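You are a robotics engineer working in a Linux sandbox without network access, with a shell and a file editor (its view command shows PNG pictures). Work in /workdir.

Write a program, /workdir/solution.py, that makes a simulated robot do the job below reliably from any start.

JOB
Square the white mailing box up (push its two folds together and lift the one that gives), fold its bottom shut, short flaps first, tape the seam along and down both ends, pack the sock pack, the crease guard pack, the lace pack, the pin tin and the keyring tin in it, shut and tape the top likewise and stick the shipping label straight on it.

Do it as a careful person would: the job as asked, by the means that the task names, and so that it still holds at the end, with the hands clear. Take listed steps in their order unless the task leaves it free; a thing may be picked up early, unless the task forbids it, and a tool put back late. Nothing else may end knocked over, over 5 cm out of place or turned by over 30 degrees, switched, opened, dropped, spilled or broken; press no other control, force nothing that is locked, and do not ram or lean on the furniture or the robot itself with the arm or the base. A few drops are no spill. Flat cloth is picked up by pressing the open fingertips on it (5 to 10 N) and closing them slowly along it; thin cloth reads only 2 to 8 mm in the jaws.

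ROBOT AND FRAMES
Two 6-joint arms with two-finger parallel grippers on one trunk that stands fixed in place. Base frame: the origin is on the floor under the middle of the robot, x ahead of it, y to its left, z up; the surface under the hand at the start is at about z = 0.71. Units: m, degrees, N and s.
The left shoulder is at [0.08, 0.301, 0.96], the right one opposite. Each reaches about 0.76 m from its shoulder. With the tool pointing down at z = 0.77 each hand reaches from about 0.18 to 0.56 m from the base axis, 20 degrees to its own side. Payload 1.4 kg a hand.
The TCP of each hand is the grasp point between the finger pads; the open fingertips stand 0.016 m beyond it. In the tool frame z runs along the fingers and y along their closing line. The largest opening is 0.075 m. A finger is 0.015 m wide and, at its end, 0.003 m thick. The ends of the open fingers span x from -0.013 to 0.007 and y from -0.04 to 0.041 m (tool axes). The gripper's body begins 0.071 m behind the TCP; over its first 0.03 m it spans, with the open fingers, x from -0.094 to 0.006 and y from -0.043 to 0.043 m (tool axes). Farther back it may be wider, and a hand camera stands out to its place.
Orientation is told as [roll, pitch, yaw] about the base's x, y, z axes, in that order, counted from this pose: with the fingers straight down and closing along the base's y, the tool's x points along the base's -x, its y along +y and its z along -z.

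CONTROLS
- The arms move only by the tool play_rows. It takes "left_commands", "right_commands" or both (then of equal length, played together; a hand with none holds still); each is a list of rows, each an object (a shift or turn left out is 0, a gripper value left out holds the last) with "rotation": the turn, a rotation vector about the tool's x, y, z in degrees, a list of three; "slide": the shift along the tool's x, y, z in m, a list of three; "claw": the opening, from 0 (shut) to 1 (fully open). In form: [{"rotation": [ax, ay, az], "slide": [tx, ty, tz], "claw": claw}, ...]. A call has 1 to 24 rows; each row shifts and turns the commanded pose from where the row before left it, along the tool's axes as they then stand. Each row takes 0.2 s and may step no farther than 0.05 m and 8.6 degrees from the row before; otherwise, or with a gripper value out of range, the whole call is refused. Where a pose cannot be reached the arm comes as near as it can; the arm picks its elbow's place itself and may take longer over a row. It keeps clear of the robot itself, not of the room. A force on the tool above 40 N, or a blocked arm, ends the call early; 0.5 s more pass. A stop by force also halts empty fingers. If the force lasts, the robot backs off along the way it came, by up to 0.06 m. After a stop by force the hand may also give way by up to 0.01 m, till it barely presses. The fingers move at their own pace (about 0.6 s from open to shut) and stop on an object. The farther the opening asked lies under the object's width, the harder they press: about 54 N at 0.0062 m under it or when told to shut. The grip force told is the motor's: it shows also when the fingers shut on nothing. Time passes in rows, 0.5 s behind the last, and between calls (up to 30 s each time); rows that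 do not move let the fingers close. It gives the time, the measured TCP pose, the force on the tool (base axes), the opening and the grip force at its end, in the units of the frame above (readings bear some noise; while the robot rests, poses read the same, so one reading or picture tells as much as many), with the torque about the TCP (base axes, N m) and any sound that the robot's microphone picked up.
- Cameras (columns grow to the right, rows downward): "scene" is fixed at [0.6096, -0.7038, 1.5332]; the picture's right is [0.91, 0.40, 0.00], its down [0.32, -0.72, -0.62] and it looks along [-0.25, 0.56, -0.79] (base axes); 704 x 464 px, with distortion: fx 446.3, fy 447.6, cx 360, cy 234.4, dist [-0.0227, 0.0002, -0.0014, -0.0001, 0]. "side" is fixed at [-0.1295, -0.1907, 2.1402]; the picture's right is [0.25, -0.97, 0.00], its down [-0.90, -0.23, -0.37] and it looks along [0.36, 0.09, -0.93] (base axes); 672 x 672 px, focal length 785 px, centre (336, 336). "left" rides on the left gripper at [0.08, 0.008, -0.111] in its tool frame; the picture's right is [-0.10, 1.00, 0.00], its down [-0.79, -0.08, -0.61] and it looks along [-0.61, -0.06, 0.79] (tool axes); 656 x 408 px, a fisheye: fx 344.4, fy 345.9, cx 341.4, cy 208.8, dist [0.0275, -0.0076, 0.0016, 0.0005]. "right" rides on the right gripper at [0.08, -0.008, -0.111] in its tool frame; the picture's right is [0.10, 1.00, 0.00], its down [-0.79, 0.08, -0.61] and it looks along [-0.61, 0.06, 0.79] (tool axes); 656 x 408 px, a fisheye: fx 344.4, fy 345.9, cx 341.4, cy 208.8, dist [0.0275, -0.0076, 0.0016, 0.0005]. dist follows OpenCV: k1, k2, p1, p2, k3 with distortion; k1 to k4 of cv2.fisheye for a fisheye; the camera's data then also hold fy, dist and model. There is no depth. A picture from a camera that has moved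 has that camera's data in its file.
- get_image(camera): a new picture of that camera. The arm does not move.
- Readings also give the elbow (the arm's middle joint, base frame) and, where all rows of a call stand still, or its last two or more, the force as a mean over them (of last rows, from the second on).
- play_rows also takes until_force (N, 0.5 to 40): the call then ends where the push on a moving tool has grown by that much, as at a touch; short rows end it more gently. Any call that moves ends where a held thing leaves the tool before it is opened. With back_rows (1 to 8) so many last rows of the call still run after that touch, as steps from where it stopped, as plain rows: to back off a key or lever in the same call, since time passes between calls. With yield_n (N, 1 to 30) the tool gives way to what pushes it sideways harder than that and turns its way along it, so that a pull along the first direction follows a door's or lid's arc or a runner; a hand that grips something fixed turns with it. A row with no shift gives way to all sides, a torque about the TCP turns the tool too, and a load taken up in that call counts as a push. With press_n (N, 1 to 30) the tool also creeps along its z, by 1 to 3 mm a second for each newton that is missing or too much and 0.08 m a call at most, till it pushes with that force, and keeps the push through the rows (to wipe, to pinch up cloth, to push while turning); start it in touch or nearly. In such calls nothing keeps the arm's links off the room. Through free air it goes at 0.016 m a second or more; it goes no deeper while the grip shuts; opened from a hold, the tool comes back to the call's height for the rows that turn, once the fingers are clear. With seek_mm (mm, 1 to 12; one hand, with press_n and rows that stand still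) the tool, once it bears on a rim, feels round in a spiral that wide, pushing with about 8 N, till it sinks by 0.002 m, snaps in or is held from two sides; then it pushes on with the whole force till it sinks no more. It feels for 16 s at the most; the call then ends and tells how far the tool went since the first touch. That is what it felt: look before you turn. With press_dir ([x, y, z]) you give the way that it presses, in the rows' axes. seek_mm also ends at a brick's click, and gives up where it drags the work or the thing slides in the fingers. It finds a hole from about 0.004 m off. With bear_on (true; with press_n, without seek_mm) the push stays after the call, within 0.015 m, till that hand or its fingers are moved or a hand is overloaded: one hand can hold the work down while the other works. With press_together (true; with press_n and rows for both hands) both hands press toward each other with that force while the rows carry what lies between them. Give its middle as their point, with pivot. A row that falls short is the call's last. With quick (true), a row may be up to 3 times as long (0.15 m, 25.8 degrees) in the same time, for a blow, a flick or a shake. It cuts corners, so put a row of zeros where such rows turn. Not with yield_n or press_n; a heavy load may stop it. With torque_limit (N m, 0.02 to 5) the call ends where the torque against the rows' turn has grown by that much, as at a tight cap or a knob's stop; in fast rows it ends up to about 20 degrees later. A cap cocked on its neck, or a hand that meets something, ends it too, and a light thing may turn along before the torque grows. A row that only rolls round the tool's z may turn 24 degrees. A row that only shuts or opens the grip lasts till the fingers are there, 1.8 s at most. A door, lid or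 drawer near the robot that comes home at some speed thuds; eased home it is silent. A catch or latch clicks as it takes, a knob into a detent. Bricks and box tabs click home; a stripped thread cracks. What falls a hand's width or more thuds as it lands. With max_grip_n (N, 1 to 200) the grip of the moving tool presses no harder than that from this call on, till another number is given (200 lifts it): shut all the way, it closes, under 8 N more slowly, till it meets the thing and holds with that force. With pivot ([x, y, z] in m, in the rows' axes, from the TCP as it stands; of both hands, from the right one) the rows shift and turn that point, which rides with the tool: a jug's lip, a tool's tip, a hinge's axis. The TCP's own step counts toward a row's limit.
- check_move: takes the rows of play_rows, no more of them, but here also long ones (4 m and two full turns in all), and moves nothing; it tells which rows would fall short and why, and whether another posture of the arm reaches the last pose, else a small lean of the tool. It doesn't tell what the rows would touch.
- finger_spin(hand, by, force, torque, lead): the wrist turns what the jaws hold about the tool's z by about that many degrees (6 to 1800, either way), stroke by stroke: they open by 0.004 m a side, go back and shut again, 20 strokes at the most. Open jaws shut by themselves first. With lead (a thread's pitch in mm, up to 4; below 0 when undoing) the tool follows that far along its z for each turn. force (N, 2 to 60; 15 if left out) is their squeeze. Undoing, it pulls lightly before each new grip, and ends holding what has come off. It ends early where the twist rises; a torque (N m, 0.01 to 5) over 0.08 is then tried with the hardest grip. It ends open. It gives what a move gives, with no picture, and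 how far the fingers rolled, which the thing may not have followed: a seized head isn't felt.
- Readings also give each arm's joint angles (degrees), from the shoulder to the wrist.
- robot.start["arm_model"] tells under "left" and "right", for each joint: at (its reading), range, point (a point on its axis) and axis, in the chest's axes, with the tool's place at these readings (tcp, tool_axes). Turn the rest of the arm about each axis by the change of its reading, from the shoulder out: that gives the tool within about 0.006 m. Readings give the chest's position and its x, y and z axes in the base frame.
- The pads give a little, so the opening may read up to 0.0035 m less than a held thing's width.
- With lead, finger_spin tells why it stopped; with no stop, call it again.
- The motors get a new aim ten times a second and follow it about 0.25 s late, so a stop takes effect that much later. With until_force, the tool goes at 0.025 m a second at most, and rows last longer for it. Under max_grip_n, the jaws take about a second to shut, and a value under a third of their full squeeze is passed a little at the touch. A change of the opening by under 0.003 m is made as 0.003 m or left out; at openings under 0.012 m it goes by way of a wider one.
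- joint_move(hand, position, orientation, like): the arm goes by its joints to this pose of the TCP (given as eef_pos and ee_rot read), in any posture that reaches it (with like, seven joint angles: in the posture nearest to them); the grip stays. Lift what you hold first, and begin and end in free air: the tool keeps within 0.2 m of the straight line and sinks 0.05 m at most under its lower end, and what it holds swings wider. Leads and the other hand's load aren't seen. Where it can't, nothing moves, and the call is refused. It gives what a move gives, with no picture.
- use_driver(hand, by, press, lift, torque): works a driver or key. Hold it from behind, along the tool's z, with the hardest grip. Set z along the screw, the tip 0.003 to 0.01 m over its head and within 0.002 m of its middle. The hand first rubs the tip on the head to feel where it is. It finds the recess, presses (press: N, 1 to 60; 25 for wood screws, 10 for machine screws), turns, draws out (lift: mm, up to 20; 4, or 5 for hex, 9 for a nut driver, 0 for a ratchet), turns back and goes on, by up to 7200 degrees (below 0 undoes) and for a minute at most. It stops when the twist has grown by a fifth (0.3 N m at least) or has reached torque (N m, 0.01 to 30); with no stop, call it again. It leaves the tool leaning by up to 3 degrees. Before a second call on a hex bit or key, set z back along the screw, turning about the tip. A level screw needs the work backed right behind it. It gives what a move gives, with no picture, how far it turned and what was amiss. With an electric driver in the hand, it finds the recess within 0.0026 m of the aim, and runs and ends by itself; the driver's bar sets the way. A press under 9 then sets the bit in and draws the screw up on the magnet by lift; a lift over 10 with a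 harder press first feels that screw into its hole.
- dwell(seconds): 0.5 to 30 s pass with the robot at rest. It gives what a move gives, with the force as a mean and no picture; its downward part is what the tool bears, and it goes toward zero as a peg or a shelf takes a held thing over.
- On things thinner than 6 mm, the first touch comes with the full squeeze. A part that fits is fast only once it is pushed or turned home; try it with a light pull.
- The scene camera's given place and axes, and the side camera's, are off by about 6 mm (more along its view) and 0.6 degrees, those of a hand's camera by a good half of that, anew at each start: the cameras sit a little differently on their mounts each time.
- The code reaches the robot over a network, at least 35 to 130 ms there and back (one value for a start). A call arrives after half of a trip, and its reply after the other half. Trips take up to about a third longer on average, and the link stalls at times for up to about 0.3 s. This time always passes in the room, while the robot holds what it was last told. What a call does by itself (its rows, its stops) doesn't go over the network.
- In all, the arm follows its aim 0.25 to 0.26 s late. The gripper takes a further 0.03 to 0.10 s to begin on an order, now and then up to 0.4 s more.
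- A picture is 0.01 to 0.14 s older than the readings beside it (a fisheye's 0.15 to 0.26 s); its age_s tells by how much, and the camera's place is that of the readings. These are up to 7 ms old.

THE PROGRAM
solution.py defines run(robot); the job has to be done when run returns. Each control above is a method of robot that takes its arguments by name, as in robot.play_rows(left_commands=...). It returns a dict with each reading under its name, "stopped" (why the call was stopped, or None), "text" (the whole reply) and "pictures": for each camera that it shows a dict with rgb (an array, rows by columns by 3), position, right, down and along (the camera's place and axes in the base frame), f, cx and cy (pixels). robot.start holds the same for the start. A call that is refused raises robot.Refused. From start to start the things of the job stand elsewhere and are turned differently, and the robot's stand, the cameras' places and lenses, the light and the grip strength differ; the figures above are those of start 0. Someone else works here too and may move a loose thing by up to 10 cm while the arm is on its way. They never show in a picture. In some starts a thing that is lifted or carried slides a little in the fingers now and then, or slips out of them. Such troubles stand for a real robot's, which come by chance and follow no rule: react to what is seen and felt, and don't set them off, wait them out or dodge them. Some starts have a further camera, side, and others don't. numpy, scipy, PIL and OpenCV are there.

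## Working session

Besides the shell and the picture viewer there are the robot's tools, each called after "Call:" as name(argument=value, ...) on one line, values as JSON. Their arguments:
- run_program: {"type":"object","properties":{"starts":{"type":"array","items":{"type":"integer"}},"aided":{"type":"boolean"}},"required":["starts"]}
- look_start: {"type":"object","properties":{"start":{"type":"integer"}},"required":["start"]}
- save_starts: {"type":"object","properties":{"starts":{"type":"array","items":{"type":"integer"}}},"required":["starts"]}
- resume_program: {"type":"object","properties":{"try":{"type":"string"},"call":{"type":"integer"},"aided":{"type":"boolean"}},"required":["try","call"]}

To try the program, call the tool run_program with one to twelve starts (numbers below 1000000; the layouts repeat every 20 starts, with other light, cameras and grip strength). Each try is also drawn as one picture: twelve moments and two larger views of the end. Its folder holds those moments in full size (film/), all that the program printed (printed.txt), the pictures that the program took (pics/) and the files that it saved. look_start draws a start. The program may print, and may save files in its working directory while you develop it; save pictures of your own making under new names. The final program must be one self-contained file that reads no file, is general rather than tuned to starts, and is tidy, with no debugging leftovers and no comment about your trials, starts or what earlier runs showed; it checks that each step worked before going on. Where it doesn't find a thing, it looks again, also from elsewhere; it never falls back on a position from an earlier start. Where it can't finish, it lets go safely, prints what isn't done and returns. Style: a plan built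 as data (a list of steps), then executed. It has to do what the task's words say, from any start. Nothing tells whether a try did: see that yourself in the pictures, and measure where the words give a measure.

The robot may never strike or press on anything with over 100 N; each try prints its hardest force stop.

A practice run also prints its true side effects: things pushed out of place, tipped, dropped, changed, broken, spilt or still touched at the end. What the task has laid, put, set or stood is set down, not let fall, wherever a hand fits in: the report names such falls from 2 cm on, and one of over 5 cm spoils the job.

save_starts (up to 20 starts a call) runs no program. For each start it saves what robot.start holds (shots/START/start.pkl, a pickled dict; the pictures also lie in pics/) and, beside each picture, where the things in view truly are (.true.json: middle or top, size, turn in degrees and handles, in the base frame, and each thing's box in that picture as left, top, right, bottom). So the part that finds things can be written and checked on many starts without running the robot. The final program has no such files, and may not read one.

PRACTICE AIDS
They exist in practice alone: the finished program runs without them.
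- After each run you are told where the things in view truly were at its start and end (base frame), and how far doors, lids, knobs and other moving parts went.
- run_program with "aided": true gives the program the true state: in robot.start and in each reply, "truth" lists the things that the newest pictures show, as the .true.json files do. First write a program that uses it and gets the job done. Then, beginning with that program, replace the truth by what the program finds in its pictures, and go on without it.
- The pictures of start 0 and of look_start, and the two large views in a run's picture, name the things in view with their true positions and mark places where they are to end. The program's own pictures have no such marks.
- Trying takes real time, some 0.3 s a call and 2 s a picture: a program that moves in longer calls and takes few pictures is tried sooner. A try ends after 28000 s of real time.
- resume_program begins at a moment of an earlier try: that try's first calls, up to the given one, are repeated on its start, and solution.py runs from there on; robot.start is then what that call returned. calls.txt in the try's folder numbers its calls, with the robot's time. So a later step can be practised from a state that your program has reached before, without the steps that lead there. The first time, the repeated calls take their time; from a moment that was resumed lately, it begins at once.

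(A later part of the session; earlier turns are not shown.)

```bash
cd /workdir; ls; ls src dev tools; wc -l src/*
```

```text
dev
pics
runs
shots
solution.py
src
src_v1
start0
state
tools
view
dev:
a1.py
a10.py
a2.py
a3.py
a4.py
a5.py
a6.py
a7.py
a8.py
a9.py
b1.py
b2.py
b3.py
b4.py
cam.py
e1.py
e2.py
env.py
hooks.py
kin.py
lib0.py
lib1.py
ortho.py
sfm.py
t1.py
t2.py
t3.py
x1.py
x10.py
x11.py
x12.py
x13.py
x14.py
x15.py
x16.py
x2.py
x3.py
x4.py
x5.py
x6.py
x7.py
x8.py
x9.py

src:
10_kinematics.py
20_cameras.py
30_body.py
40_room.py
50_moves.py
55_square.py
60_box.py
62_flaps.py

tools:
build.py
mont.py
p
v
  278 src/10_kinematics.py
  214 src/20_cameras.py
  191 src/30_body.py
  140 src/40_room.py
  114 src/50_moves.py
  108 src/55_square.py
   65 src/60_box.py
   48 src/62_flaps.py
 1158 total
```

```bash
cd /workdir; cat src/10_kinematics.py src/20_cameras.py
```

```text
from functools import partial
from typing import NamedTuple

import cv2
import numpy as np
import scipy.sparse as sparse
from scipy.optimize import least_squares
from scipy.sparse.csgraph import connected_components
from scipy.spatial.transform import Rotation

cv2.setNumThreads(1)

# ---------------------------------------------------------------- geometry (m, degrees)

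TABLE = 0.71
X, Y, Z = np.eye(3)
HANDS = ('left', 'right')
SIDE = {'left': 1.0, 'right': -1.0}
OTHER = {'left': 'right', 'right': 'left'}


class Failed(Exception):
    """A step did not reach its aim."""


def vec(*values):
    return np.array(values, float)


def unit(v):
    return v / np.linalg.norm(v, axis=-1, keepdims=True)


def sin(angle):
    return np.sin(np.radians(angle))


def cos(angle):
    return np.cos(np.radians(angle))


def angle_of(x, y):
    return np.degrees(np.arctan2(y, x))


def heading(v):
    return angle_of(v[..., 0], v[..., 1])


def wrap(angle, period=360.0):
    return (angle + period / 2) % period - period / 2


def triple(*parts):
    """Vectors from their components, any of which may be an array."""
    return np.stack(np.broadcast_arrays(*parts), axis=-1).astype(float)


def times(amount, direction):
    return np.asarray(amount, float)[..., None] * direction


def dot(a, b):
    return np.sum(a * b, axis=-1)


def cross(a, b):
    return a[..., [1, 2, 0]] * b[..., [2, 0, 1]] - a[..., [2, 0, 1]] * b[..., [1, 2, 0]]


def rotated(R, v):
    return (R @ np.asarray(v, float)[..., None])[..., 0]


def about_axis(k, angle):
    i, j = (k + 1) % 3, (k + 2) % 3
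    R = np.zeros(np.shape(angle) + (3, 3))
    R[..., k, k] = 1
    R[..., i, i] = R[..., j, j] = cos(angle)
    R[..., j, i] = sin(angle)
    R[..., i, j] = -R[..., j, i]
    return R


rx, ry, rz = (partial(about_axis, k) for k in range(3))


def turn(rotation_vector):
    return cv2.Rodrigues(np.radians(np.asarray(rotation_vector, float)))[0]


def turn_vector(R):
    return Rotation.from_matrix(R).as_rotvec(degrees=True)


class Pose:
    """A place p and axes R, or arrays of them; `a @ b` chains poses and `a(points)` carries points."""

    def __init__(self, p=(0, 0, 0), R=np.eye(3)):
        self.p, self.R = np.array(p, float), R

    def __matmul__(self, other):
        return Pose(self(other.p), self.R @ other.R)

    def __call__(self, points):
        return rotated(self.R, points) + self.p

    def __getitem__(self, index):
        shape = np.broadcast_shapes(self.p.shape[:-1], self.R.shape[:-2])
        return Pose(np.broadcast_to(self.p, shape + (3,))[index], np.broadcast_to(self.R, shape + (3, 3))[index])

    def axis(self, k):
        return self.R[..., k]

    def inverse(self):
        back = np.swapaxes(self.R, -1, -2)
        return Pose(-rotated(back, self.p), back)

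    def shifted(self, by):
        return Pose(self.p + by, self.R)

    def turned(self, R, about):
        return Pose(about + rotated(R, self.p - about), R @ self.R)

    def toward(self, other, share):
        return Pose(self.p + share * (other.p - self.p), self.R @ turn(share * turn_vector(self.R.T @ other.R)))

    def gap(self, other):
        angle = np.degrees(np.arccos(np.clip((np.sum(self.R * other.R) - 1) / 2, -1, 1)))
        return np.linalg.norm(self.p - other.p), angle


def tool_axes(roll=0.0, pitch=0.0, yaw=0.0):
    return rz(yaw) @ ry(pitch) @ rx(roll) @ np.diag([-1.0, 1.0, -1.0])


def axes_from(z, x):
    """Axes with the given z, and with x on the side of the given x."""
    z = unit(np.asarray(z, float))
    y = unit(cross(z, np.asarray(x, float)))
    return triple(cross(y, z), y, z)


# ---------------------------------------------------------------- the arms

JOINT_LOW = vec(-148, -88, 16, -87, 3, -117)
JOINT_HIGH = vec(173, 118, 174, 87, 177, 117)
JOINT_PACE = vec(5, 4, 4, 7, 7, 7)
JOINT_LAG = vec(0, 0, 0, 1.2, 1.2, 1.2)
STIFFNESS = np.radians(vec(80, 80, 80, 10, 10, 10))
DEAD_BAND = vec(0.25, 0.95, 0.85, 0.7, 0.8, 0.55)
FLEX = vec(0.03, 0.05, 0.03, 0.47, 0.7, 0.5)
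BACKLASH = vec(0.16, 0.05, 0.02, 0.02, 0.08, 0.05)
TIP = vec(-0.003, 0, 0.016)
FLANGE_TO_TCP = vec(0.1663, 0, -0.044)
FLANGE_TO_TOOL = np.array([[0, 0, 1.0], [0, 1, 0], [-1, 0, 0]])


def shoulder(hand):
    return vec(0.06, 0.3 * SIDE[hand], 0.96)


def chain(hand, q):
    """The tool's pose, and a point on each joint's axis and that axis."""
    s = SIDE[hand]
    q = np.moveaxis(q, -1, 0)
    base = rz(-s * q[0])
    upper = base @ ry(q[1])
    fore = base @ ry(q[1] + q[2] - 90)
    wrist = base @ ry(q[1] + q[2] + q[3] - 90)
    neck = wrist @ rz(s * (q[4] - 90))
    flange = neck @ rx(-s * q[5])
    links = shoulder(hand), 0.02 * base[..., 0], 0.264 * upper[..., 2], fore @ vec(0.245, 0, 0.06), 0.074 * wrist[..., 0], 0 * Z
    points = np.cumsum(np.swapaxes(triple(*links), -1, -2), axis=-2)
    axes = triple(-s * Z, base[..., 1], base[..., 1], base[..., 1], s * wrist[..., 2], -s * neck[..., 0])
    return Pose(points[..., 5, :] + flange @ FLANGE_TO_TCP, flange @ FLANGE_TO_TOOL), points, np.swapaxes(axes, -1, -2)


def forward(hand, q):
    return chain(hand, q)[0]


def inverse(hand, pose):
    """Joint angles for a tool pose; out of reach they lie beyond the joints' limits."""
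    s = SIDE[hand]
    flange = pose.R @ FLANGE_TO_TOOL.T
    centre = pose.p - flange @ FLANGE_TO_TCP - shoulder(hand)
    yaw = heading(centre)
    M = rz(-yaw) @ flange
    swing = np.degrees(np.arcsin(np.clip(M[..., 1, 0], -1, 1)))
    pitch = wrap(angle_of(M[..., 0, 0], -M[..., 2, 0]) - 60) + 60
    out = np.hypot(centre[..., 0], centre[..., 1]) - 0.02 - 0.074 * cos(pitch)
    up = centre[..., 2] + 0.074 * sin(pitch)
    upper, fore = 0.264, np.hypot(0.245, 0.06)
    c = (out ** 2 + up ** 2 - upper ** 2 - fore ** 2) / (2 * upper * fore)
    bend = np.degrees(np.arccos(np.clip(c, -1, 1)) - np.arccosh(np.maximum(c, 1)))
    lean = angle_of(up, out) - angle_of(upper + fore * cos(bend), fore * sin(bend))
    elbow = bend + angle_of(0.245, 0.06)
    return triple(-s * yaw, lean, elbow, pitch - lean - elbow + 90, 90 + s * swing, -s * angle_of(M[..., 1, 1], -M[..., 1, 2]))


def joint_margin(q):
    return np.minimum(q - JOINT_LOW, JOINT_HIGH - q).min(axis=-1)


def joint_torques(hand, q, forces):
    """Torques of forces (base axes) at points (tool axes) about the six joints."""
    tool, points, axes = chain(hand, q)
    return sum((np.sum(cross(tool(at) - points, force) * axes, axis=1) for at, force in forces), np.zeros(6))


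def own_weight_torques(hand, q):
    tool, points, axes = chain(hand, q)
    centres = np.vstack([(points[1:4] + points[2:5]) / 2, points[4] + 0.04 * tool.R[:, 2], tool((-0.029, 0, -0.09))])
    weights = np.triu(np.ones((6, 6)))[:, 1:] * vec(11.8, 9.8, 3.9, 3.4, 5.9)
    levers = weights @ centres - weights.sum(axis=1)[:, None] * points
    return np.sum(cross(levers, -Z) * axes, axis=1)


class Arm:
    """What is known of one arm: its calibration, its readings, its last command and its load.

    A state of the arm is six joint angles and the force with which its point of contact pushes."""

    def __init__(self, hand, reply):
        self.hand = hand
        self.offsets = np.zeros(6)
        self.base = Pose()
        self.mount = None
        self.carried = []
        self.contact, self.push = TIP, np.zeros(3)
        self.trim = np.zeros(6)
        self.slide = np.zeros(6)
        self.read(reply)
        self.aim = self.reading
        self.goal = self.q

    def read(self, reply):
        self.reading = Pose(reply[self.hand + '_eef_pos'], tool_axes(*reply[self.hand + '_ee_rot']))
        self.q = np.delete(np.array(reply[self.hand + '_joint angles'], float), 2)
        self.width = reply[self.hand + '_width']
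        self.force = np.array(reply[self.hand + '_ft_force'])
        self.torque = np.array(reply[self.hand + '_ft_torque'])

    @property
    def state(self):
        return np.r_[self.goal, self.push]

    def load(self, q, push):
        """Joint torques from what the hand carries and from the force with which it pushes."""
        return joint_torques(self.hand, q, self.carried + [(self.contact, -push)])

    def sag(self, q, push):
        return FLEX * (own_weight_torques(self.hand, q) + self.load(q, push))

    def link_angles(self):
        return self.q + self.sag(self.q, self.push) - BACKLASH * self.slide

    @property
    def pose(self):
        return self.base @ forward(self.hand, self.link_angles() + self.offsets)

    @property
    def target(self):
        return self.base @ forward(self.hand, self.goal + self.offsets + self.sag(self.goal, self.push))

    @property
    def miss(self):
        """How far the point of contact is from where it was sent."""
        return self.pose(self.contact) - self.target(self.contact)

    def roughly(self, poses):
        return inverse(self.hand, self.base.inverse() @ poses) - self.offsets

    def solve(self, pose, push=np.zeros(3)):
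        """The state that puts the tool at a pose while it pushes with this force."""
        q = self.roughly(pose)
        return np.r_[q - self.sag(q, push), push]


# ---------------------------------------------------------------- cameras

GRIPPER_OUTLINE = {
    'left': [(238, 160), (256, 170), (260, 330), (415, 315), (410, 160), (426, 145), (500, 215), (575, 305),
             (540, 408), (140, 408), (108, 315), (170, 240)],
    'right': [(255, 145), (272, 160), (268, 305), (410, 322), (408, 170), (424, 165), (490, 230), (552, 315),
              (530, 408), (150, 408), (112, 305), (180, 225)]}


class View:
    """A picture with its camera's lens and pose."""

    def __init__(self, name, data):
        self.name = name
        self.rgb = np.ascontiguousarray(data['rgb'])
        u, _, vt = np.linalg.svd(np.column_stack([data['right'], data['down'], data['along']]))
        self.pose = Pose(data['position'], u @ vt)
        self.focal = vec(data['f'], data.get('fy', data['f']))
        self.centre = vec(data['cx'], data['cy'])
        self.dist = np.array(data.get('dist', np.zeros(5)), float)
        self.fisheye = data.get('model') == 'fisheye'
        self.size = vec(*self.rgb.shape[1::-1])

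    def pixels(self, local):
        x, y, z = local[..., 0], local[..., 1], local[..., 2]
        k = self.dist
        if self.fisheye:
            r = np.hypot(x, y) + 1e-9
            t = np.arctan2(r, z)
            t2 = np.minimum(t * t, 2.5)
            gain = t * (1 + t2 * (k[0] + t2 * (k[1] + t2 * (k[2] + t2 * k[3])))) / r
            u, v = x * gain, y * gain
        else:
            z = np.maximum(z, 1e-3)
            x, y = x / z, y / z
            r2 = np.minimum(x * x + y * y, 2.5)
            gain = 1 + r2 * (k[0] + r2 * (k[1] + r2 * k[4]))
            u = x * gain + 2 * k[2] * x * y + k[3] * (r2 + 2 * x * x)
            v = y * gain + k[2] * (r2 + 2 * y * y) + 2 * k[3] * x * y
        return np.stack([u, v], axis=-1) * self.focal + self.centre

    def project(self, points):
        return self.pixels((np.asarray(points) - self.pose.p) @ self.pose.R)

    def bearings(self, pixels):
        """Unit rays through pixels, in the camera's axes."""
        want = (np.asarray(pixels, float) - self.centre) / self.focal
        guess = want.copy()
        for _ in range(8):
            r = np.linalg.norm(guess, axis=-1, keepdims=True) + 1e-9
            rays = np.concatenate([guess * np.sin(r) / r, np.cos(r)] if self.fisheye else [guess, np.ones_like(r)], axis=-1)
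            guess = guess + want - (self.pixels(rays) - self.centre) / self.focal
        return unit(rays)

    def on_level(self, pixels, height):
        rays = self.bearings(pixels) @ self.pose.R.T
        return self.pose.p + rays * ((height - self.pose.p[2]) / rays[..., 2:])

    def open_mask(self):
        """255 where the camera's own gripper does not cover the picture."""
        mask = np.full(self.rgb.shape[:2], 255, np.uint8)
        if self.name in GRIPPER_OUTLINE:
            cv2.fillPoly(mask, [np.array(GRIPPER_OUTLINE[self.name], np.int32)], 0)
        return mask


def sample(image, pixels):
    """Bilinear values of an image at an array of pixels; zero outside it."""
    flat = np.asarray(pixels, np.float32).reshape(-1, 2)
    padded = np.concatenate([flat, np.zeros((-len(flat) % 256 or 256, 2), np.float32)]).reshape(-1, 256, 2)
    values = cv2.remap(image, np.clip(padded, -9, 9999), None, cv2.INTER_LINEAR)
    return values.reshape((-1,) + image.shape[2:])[:len(flat)].reshape(np.shape(pixels)[:-1] + image.shape[2:])


# ---------------------------------------------------------------- self-calibration from pictures of the room

# Per arm: joint offsets, camera shift and turn on its mount, base shift and tilt.
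ARM_SPREAD = vec(0.7, 0.4, 0.5, 2, 2, 2, 0.004, 0.004, 0.004, 0.25, 0.25, 0.25, 0.01, 0.003, 0.003, 0.15, 0.3)
ARM_TYPICAL = vec(0, 0.3, 0.2, *np.zeros(13), -0.85)


def features(view):
    grey = cv2.cvtColor(view.rgb, cv2.COLOR_RGB2GRAY)
    grey = (255 * (grey / 255.0) ** 0.7).astype(np.uint8)
    points, marks = cv2.SIFT_create(1000, contrastThreshold=0.02).detectAndCompute(grey, view.open_mask())
    if len(points) < 2:
        return np.zeros((0, 3)), np.zeros((0, 128), np.float32)
    return view.bearings(np.array([p.pt for p in points]) - 0.25), np.sqrt(marks / marks.sum(axis=1, keepdims=True))


def match(a, b, pose_a, pose_b):
    """Indices of features of two pictures that show the same points."""
    nothing = np.zeros(0, int), np.zeros(0, int)
    if min(len(a[0]), len(b[0])) < 12:
        return nothing
    alike = a[1] @ b[1].T
    i, j = np.arange(len(alike)), alike.argmax(axis=1)
    best, mutual = alike[i, j], alike.argmax(axis=0)[j] == i
    alike[i, j] = 0
    normals = unit(cross(pose_b.p - pose_a.p, a[0] @ pose_a.R.T) + 1e-9)
    keep = mutual & (1 - best < 0.64 * (1 - alike.max(axis=1)))
    keep &= np.abs(np.sum(normals * (b[0][j] @ pose_b.R.T), axis=1)) < 0.2
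    i, j = i[keep], j[keep]
    if len(i) < 12:
        return nothing
    _, good = cv2.findEssentialMat(a[0][i, :2] / a[0][i, 2:], b[0][j, :2] / b[0][j, 2:], np.eye(3), cv2.RANSAC, 0.99, 0.004, 200)
    if good is None or good.sum() < 10:
        return nothing
    return i[good.ravel() > 0], j[good.ravel() > 0]


def link_features(views):
    """For each sighting of a point seen three times or more: its picture, its point and its bearing."""
    found = [features(view) for view in views]
    first = np.cumsum([0] + [len(f[0]) for f in found])
    pairs = [np.array(match(found[a], found[b], views[a].pose, views[b].pose)) + [[first[a]], [first[b]]]
             for a in range(len(views)) for b in range(a)]
    i, j = np.hstack(pairs)
    point = connected_components(sparse.coo_matrix((np.ones(len(i)), (i, j)), shape=(first[-1],) * 2), directed=False)[1]
    picture = np.repeat(np.arange(len(views)), np.diff(first))
    keep = np.bincount(point)[point] >= 3
    return picture[keep], np.unique(point[keep], return_inverse=True)[1], np.vstack([f[0] for f in found])[keep]


def skew(v):
    return np.swapaxes(cross(v[:, None, :], np.eye(3)[None]), 1, 2)


def totals(index, values):
    out = np.zeros((index.max() + 1,) + values.shape[1:])
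    np.add.at(out, index, values)
    return out


def bundle_adjust(model, count, picture, point, bearing):
    """Fit `count` parameters to the sightings. model(x) gives camera places, axes and further residuals."""
    x = np.zeros(count)
    places, axes, _ = model(x)
    rays = np.einsum('nij,nj->ni', axes[picture], bearing)
    across = np.eye(3) - rays[:, :, None] * rays[:, None, :]
    world = np.linalg.solve(totals(point, across + 1e-5 * np.eye(3)), totals(
        point, np.einsum('nij,nj->ni', across, places[picture]) + 1e-5 * (places[picture] + rays))[..., None])[..., 0]
    rows = np.broadcast_to(picture[:, None, None] * 6 + np.arange(6)[:, None], (len(point), 6, 3)).ravel()
    columns = np.broadcast_to(point[:, None, None] * 3 + np.arange(3), (len(point), 6, 3)).ravel()
    shape = (6 * len(places), 3 * len(world))
    for step in range(20):
        places, axes, extra = model(x)
        if step % 5 == 0:
            nudged = [model(x + 1e-3 * e) for e in np.eye(count)]
            slope = np.column_stack([np.hstack([p - places, np.radians(turn_vector(R @ axes.transpose(0, 2, 1)))]).ravel()
                                     for p, R, _ in nudged]) / 1e-3
            extra_slope = np.column_stack([e - extra for _, _, e in nudged]) / 1e-3
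        offset = world[point] - places[picture]
        distance = np.linalg.norm(offset, axis=1)
        toward = offset / distance[:, None]
        rays = np.einsum('nij,nj->ni', axes[picture], bearing)
        miss = (toward - rays) * 345
        size = np.linalg.norm(miss, axis=1)
        scale = max(1.0, 30 * 0.7 ** step)
        root = (0.5 / np.hypot(scale, size))[:, None, None]
        by_point = root * (np.eye(3) - toward[:, :, None] * toward[:, None, :]) * (345 / distance)[:, None, None]
        by_camera = np.concatenate([-by_point, root * skew(rays) * 345], axis=2).transpose(0, 2, 1)
        miss = root * miss[..., None]
        normal = totals(point, by_point @ by_point)
        normal += np.eye(3) * (1 + np.trace(normal, axis1=1, axis2=2) * (1e-3 if step < 8 else 1e-5))[:, None, None]
        freedom = np.linalg.inv(normal)
        pull = totals(point, by_point @ miss)
        coupling = by_camera @ by_point
        W = sparse.csr_matrix((coupling.ravel(), (rows, columns)), shape)
        reduced = sparse.csr_matrix(((coupling @ freedom[point]).ravel(), (rows, columns)), shape)
        own, drive = np.zeros((len(places), 6, 6)), np.zeros((len(places), 6, 1))
        np.add.at(own, picture, by_camera @ by_camera.transpose(0, 2, 1))
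        np.add.at(drive, picture, by_camera @ miss)
        S = (sparse.block_diag(list(own)) - reduced @ W.T).toarray()
        change = -np.linalg.solve(slope.T @ S @ slope + extra_slope.T @ extra_slope,
                                  slope.T @ (drive.ravel() - reduced @ pull.ravel()) + extra_slope.T @ extra)
        world -= (freedom @ (pull + (W.T @ (slope @ change)).reshape(-1, 3, 1)))[..., 0]
        x += change
    return x, size < 2, world


def calibrate(arms, shots):
    """Fit both arms' offsets, bases and camera mounts to `shots`: (view, link angles, pose read) each."""
    views = [view for view, _, _ in shots]
    told = {}
    for hand in HANDS:
        mounts = [reading.inverse() @ view.pose for view, _, reading in shots if view.name == hand]
        told[hand] = Pose(np.mean([m.p for m in mounts], axis=0), Rotation.from_matrix([m.R for m in mounts]).mean().as_matrix())

    def unpack(x):
        parts = {}
        for hand, v in zip(HANDS, x.reshape(2, -1) * ARM_SPREAD + ARM_TYPICAL):
            base = Pose().turned(turn((*v[15:], 0)), shoulder(hand)).shifted(v[12:15])
            parts[hand] = v[:6], base, Pose(told[hand].p + v[6:9], turn(v[9:12]) @ told[hand].R)
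        return parts

    def model(x):
        parts = unpack(x)
        tools = [parts[view.name][1] @ forward(view.name, q + parts[view.name][0]) for view, q, _ in shots]
        cameras = [tool @ parts[view.name][2] for tool, view in zip(tools, views)]
        astray = [(tool.p - reading.p) / 0.01 for tool, (_, _, reading) in zip(tools, shots)]
        return np.array([c.p for c in cameras]), np.array([c.R for c in cameras]), np.concatenate([x, *astray])

    picture, point, bearing = link_features(views)
    if len(picture) < 300:
        raise Failed('the hand cameras show too little to calibrate the arms')
    x, fits, _ = bundle_adjust(model, 2 * len(ARM_SPREAD), picture, point, bearing)
    for hand, (offsets, base, mount) in unpack(x).items():
        arms[hand].offsets, arms[hand].base, arms[hand].mount = offsets, base, mount
    for view, place, axes in zip(views, *model(x)[:2]):
        view.pose = Pose(place, axes)
    return fits
```

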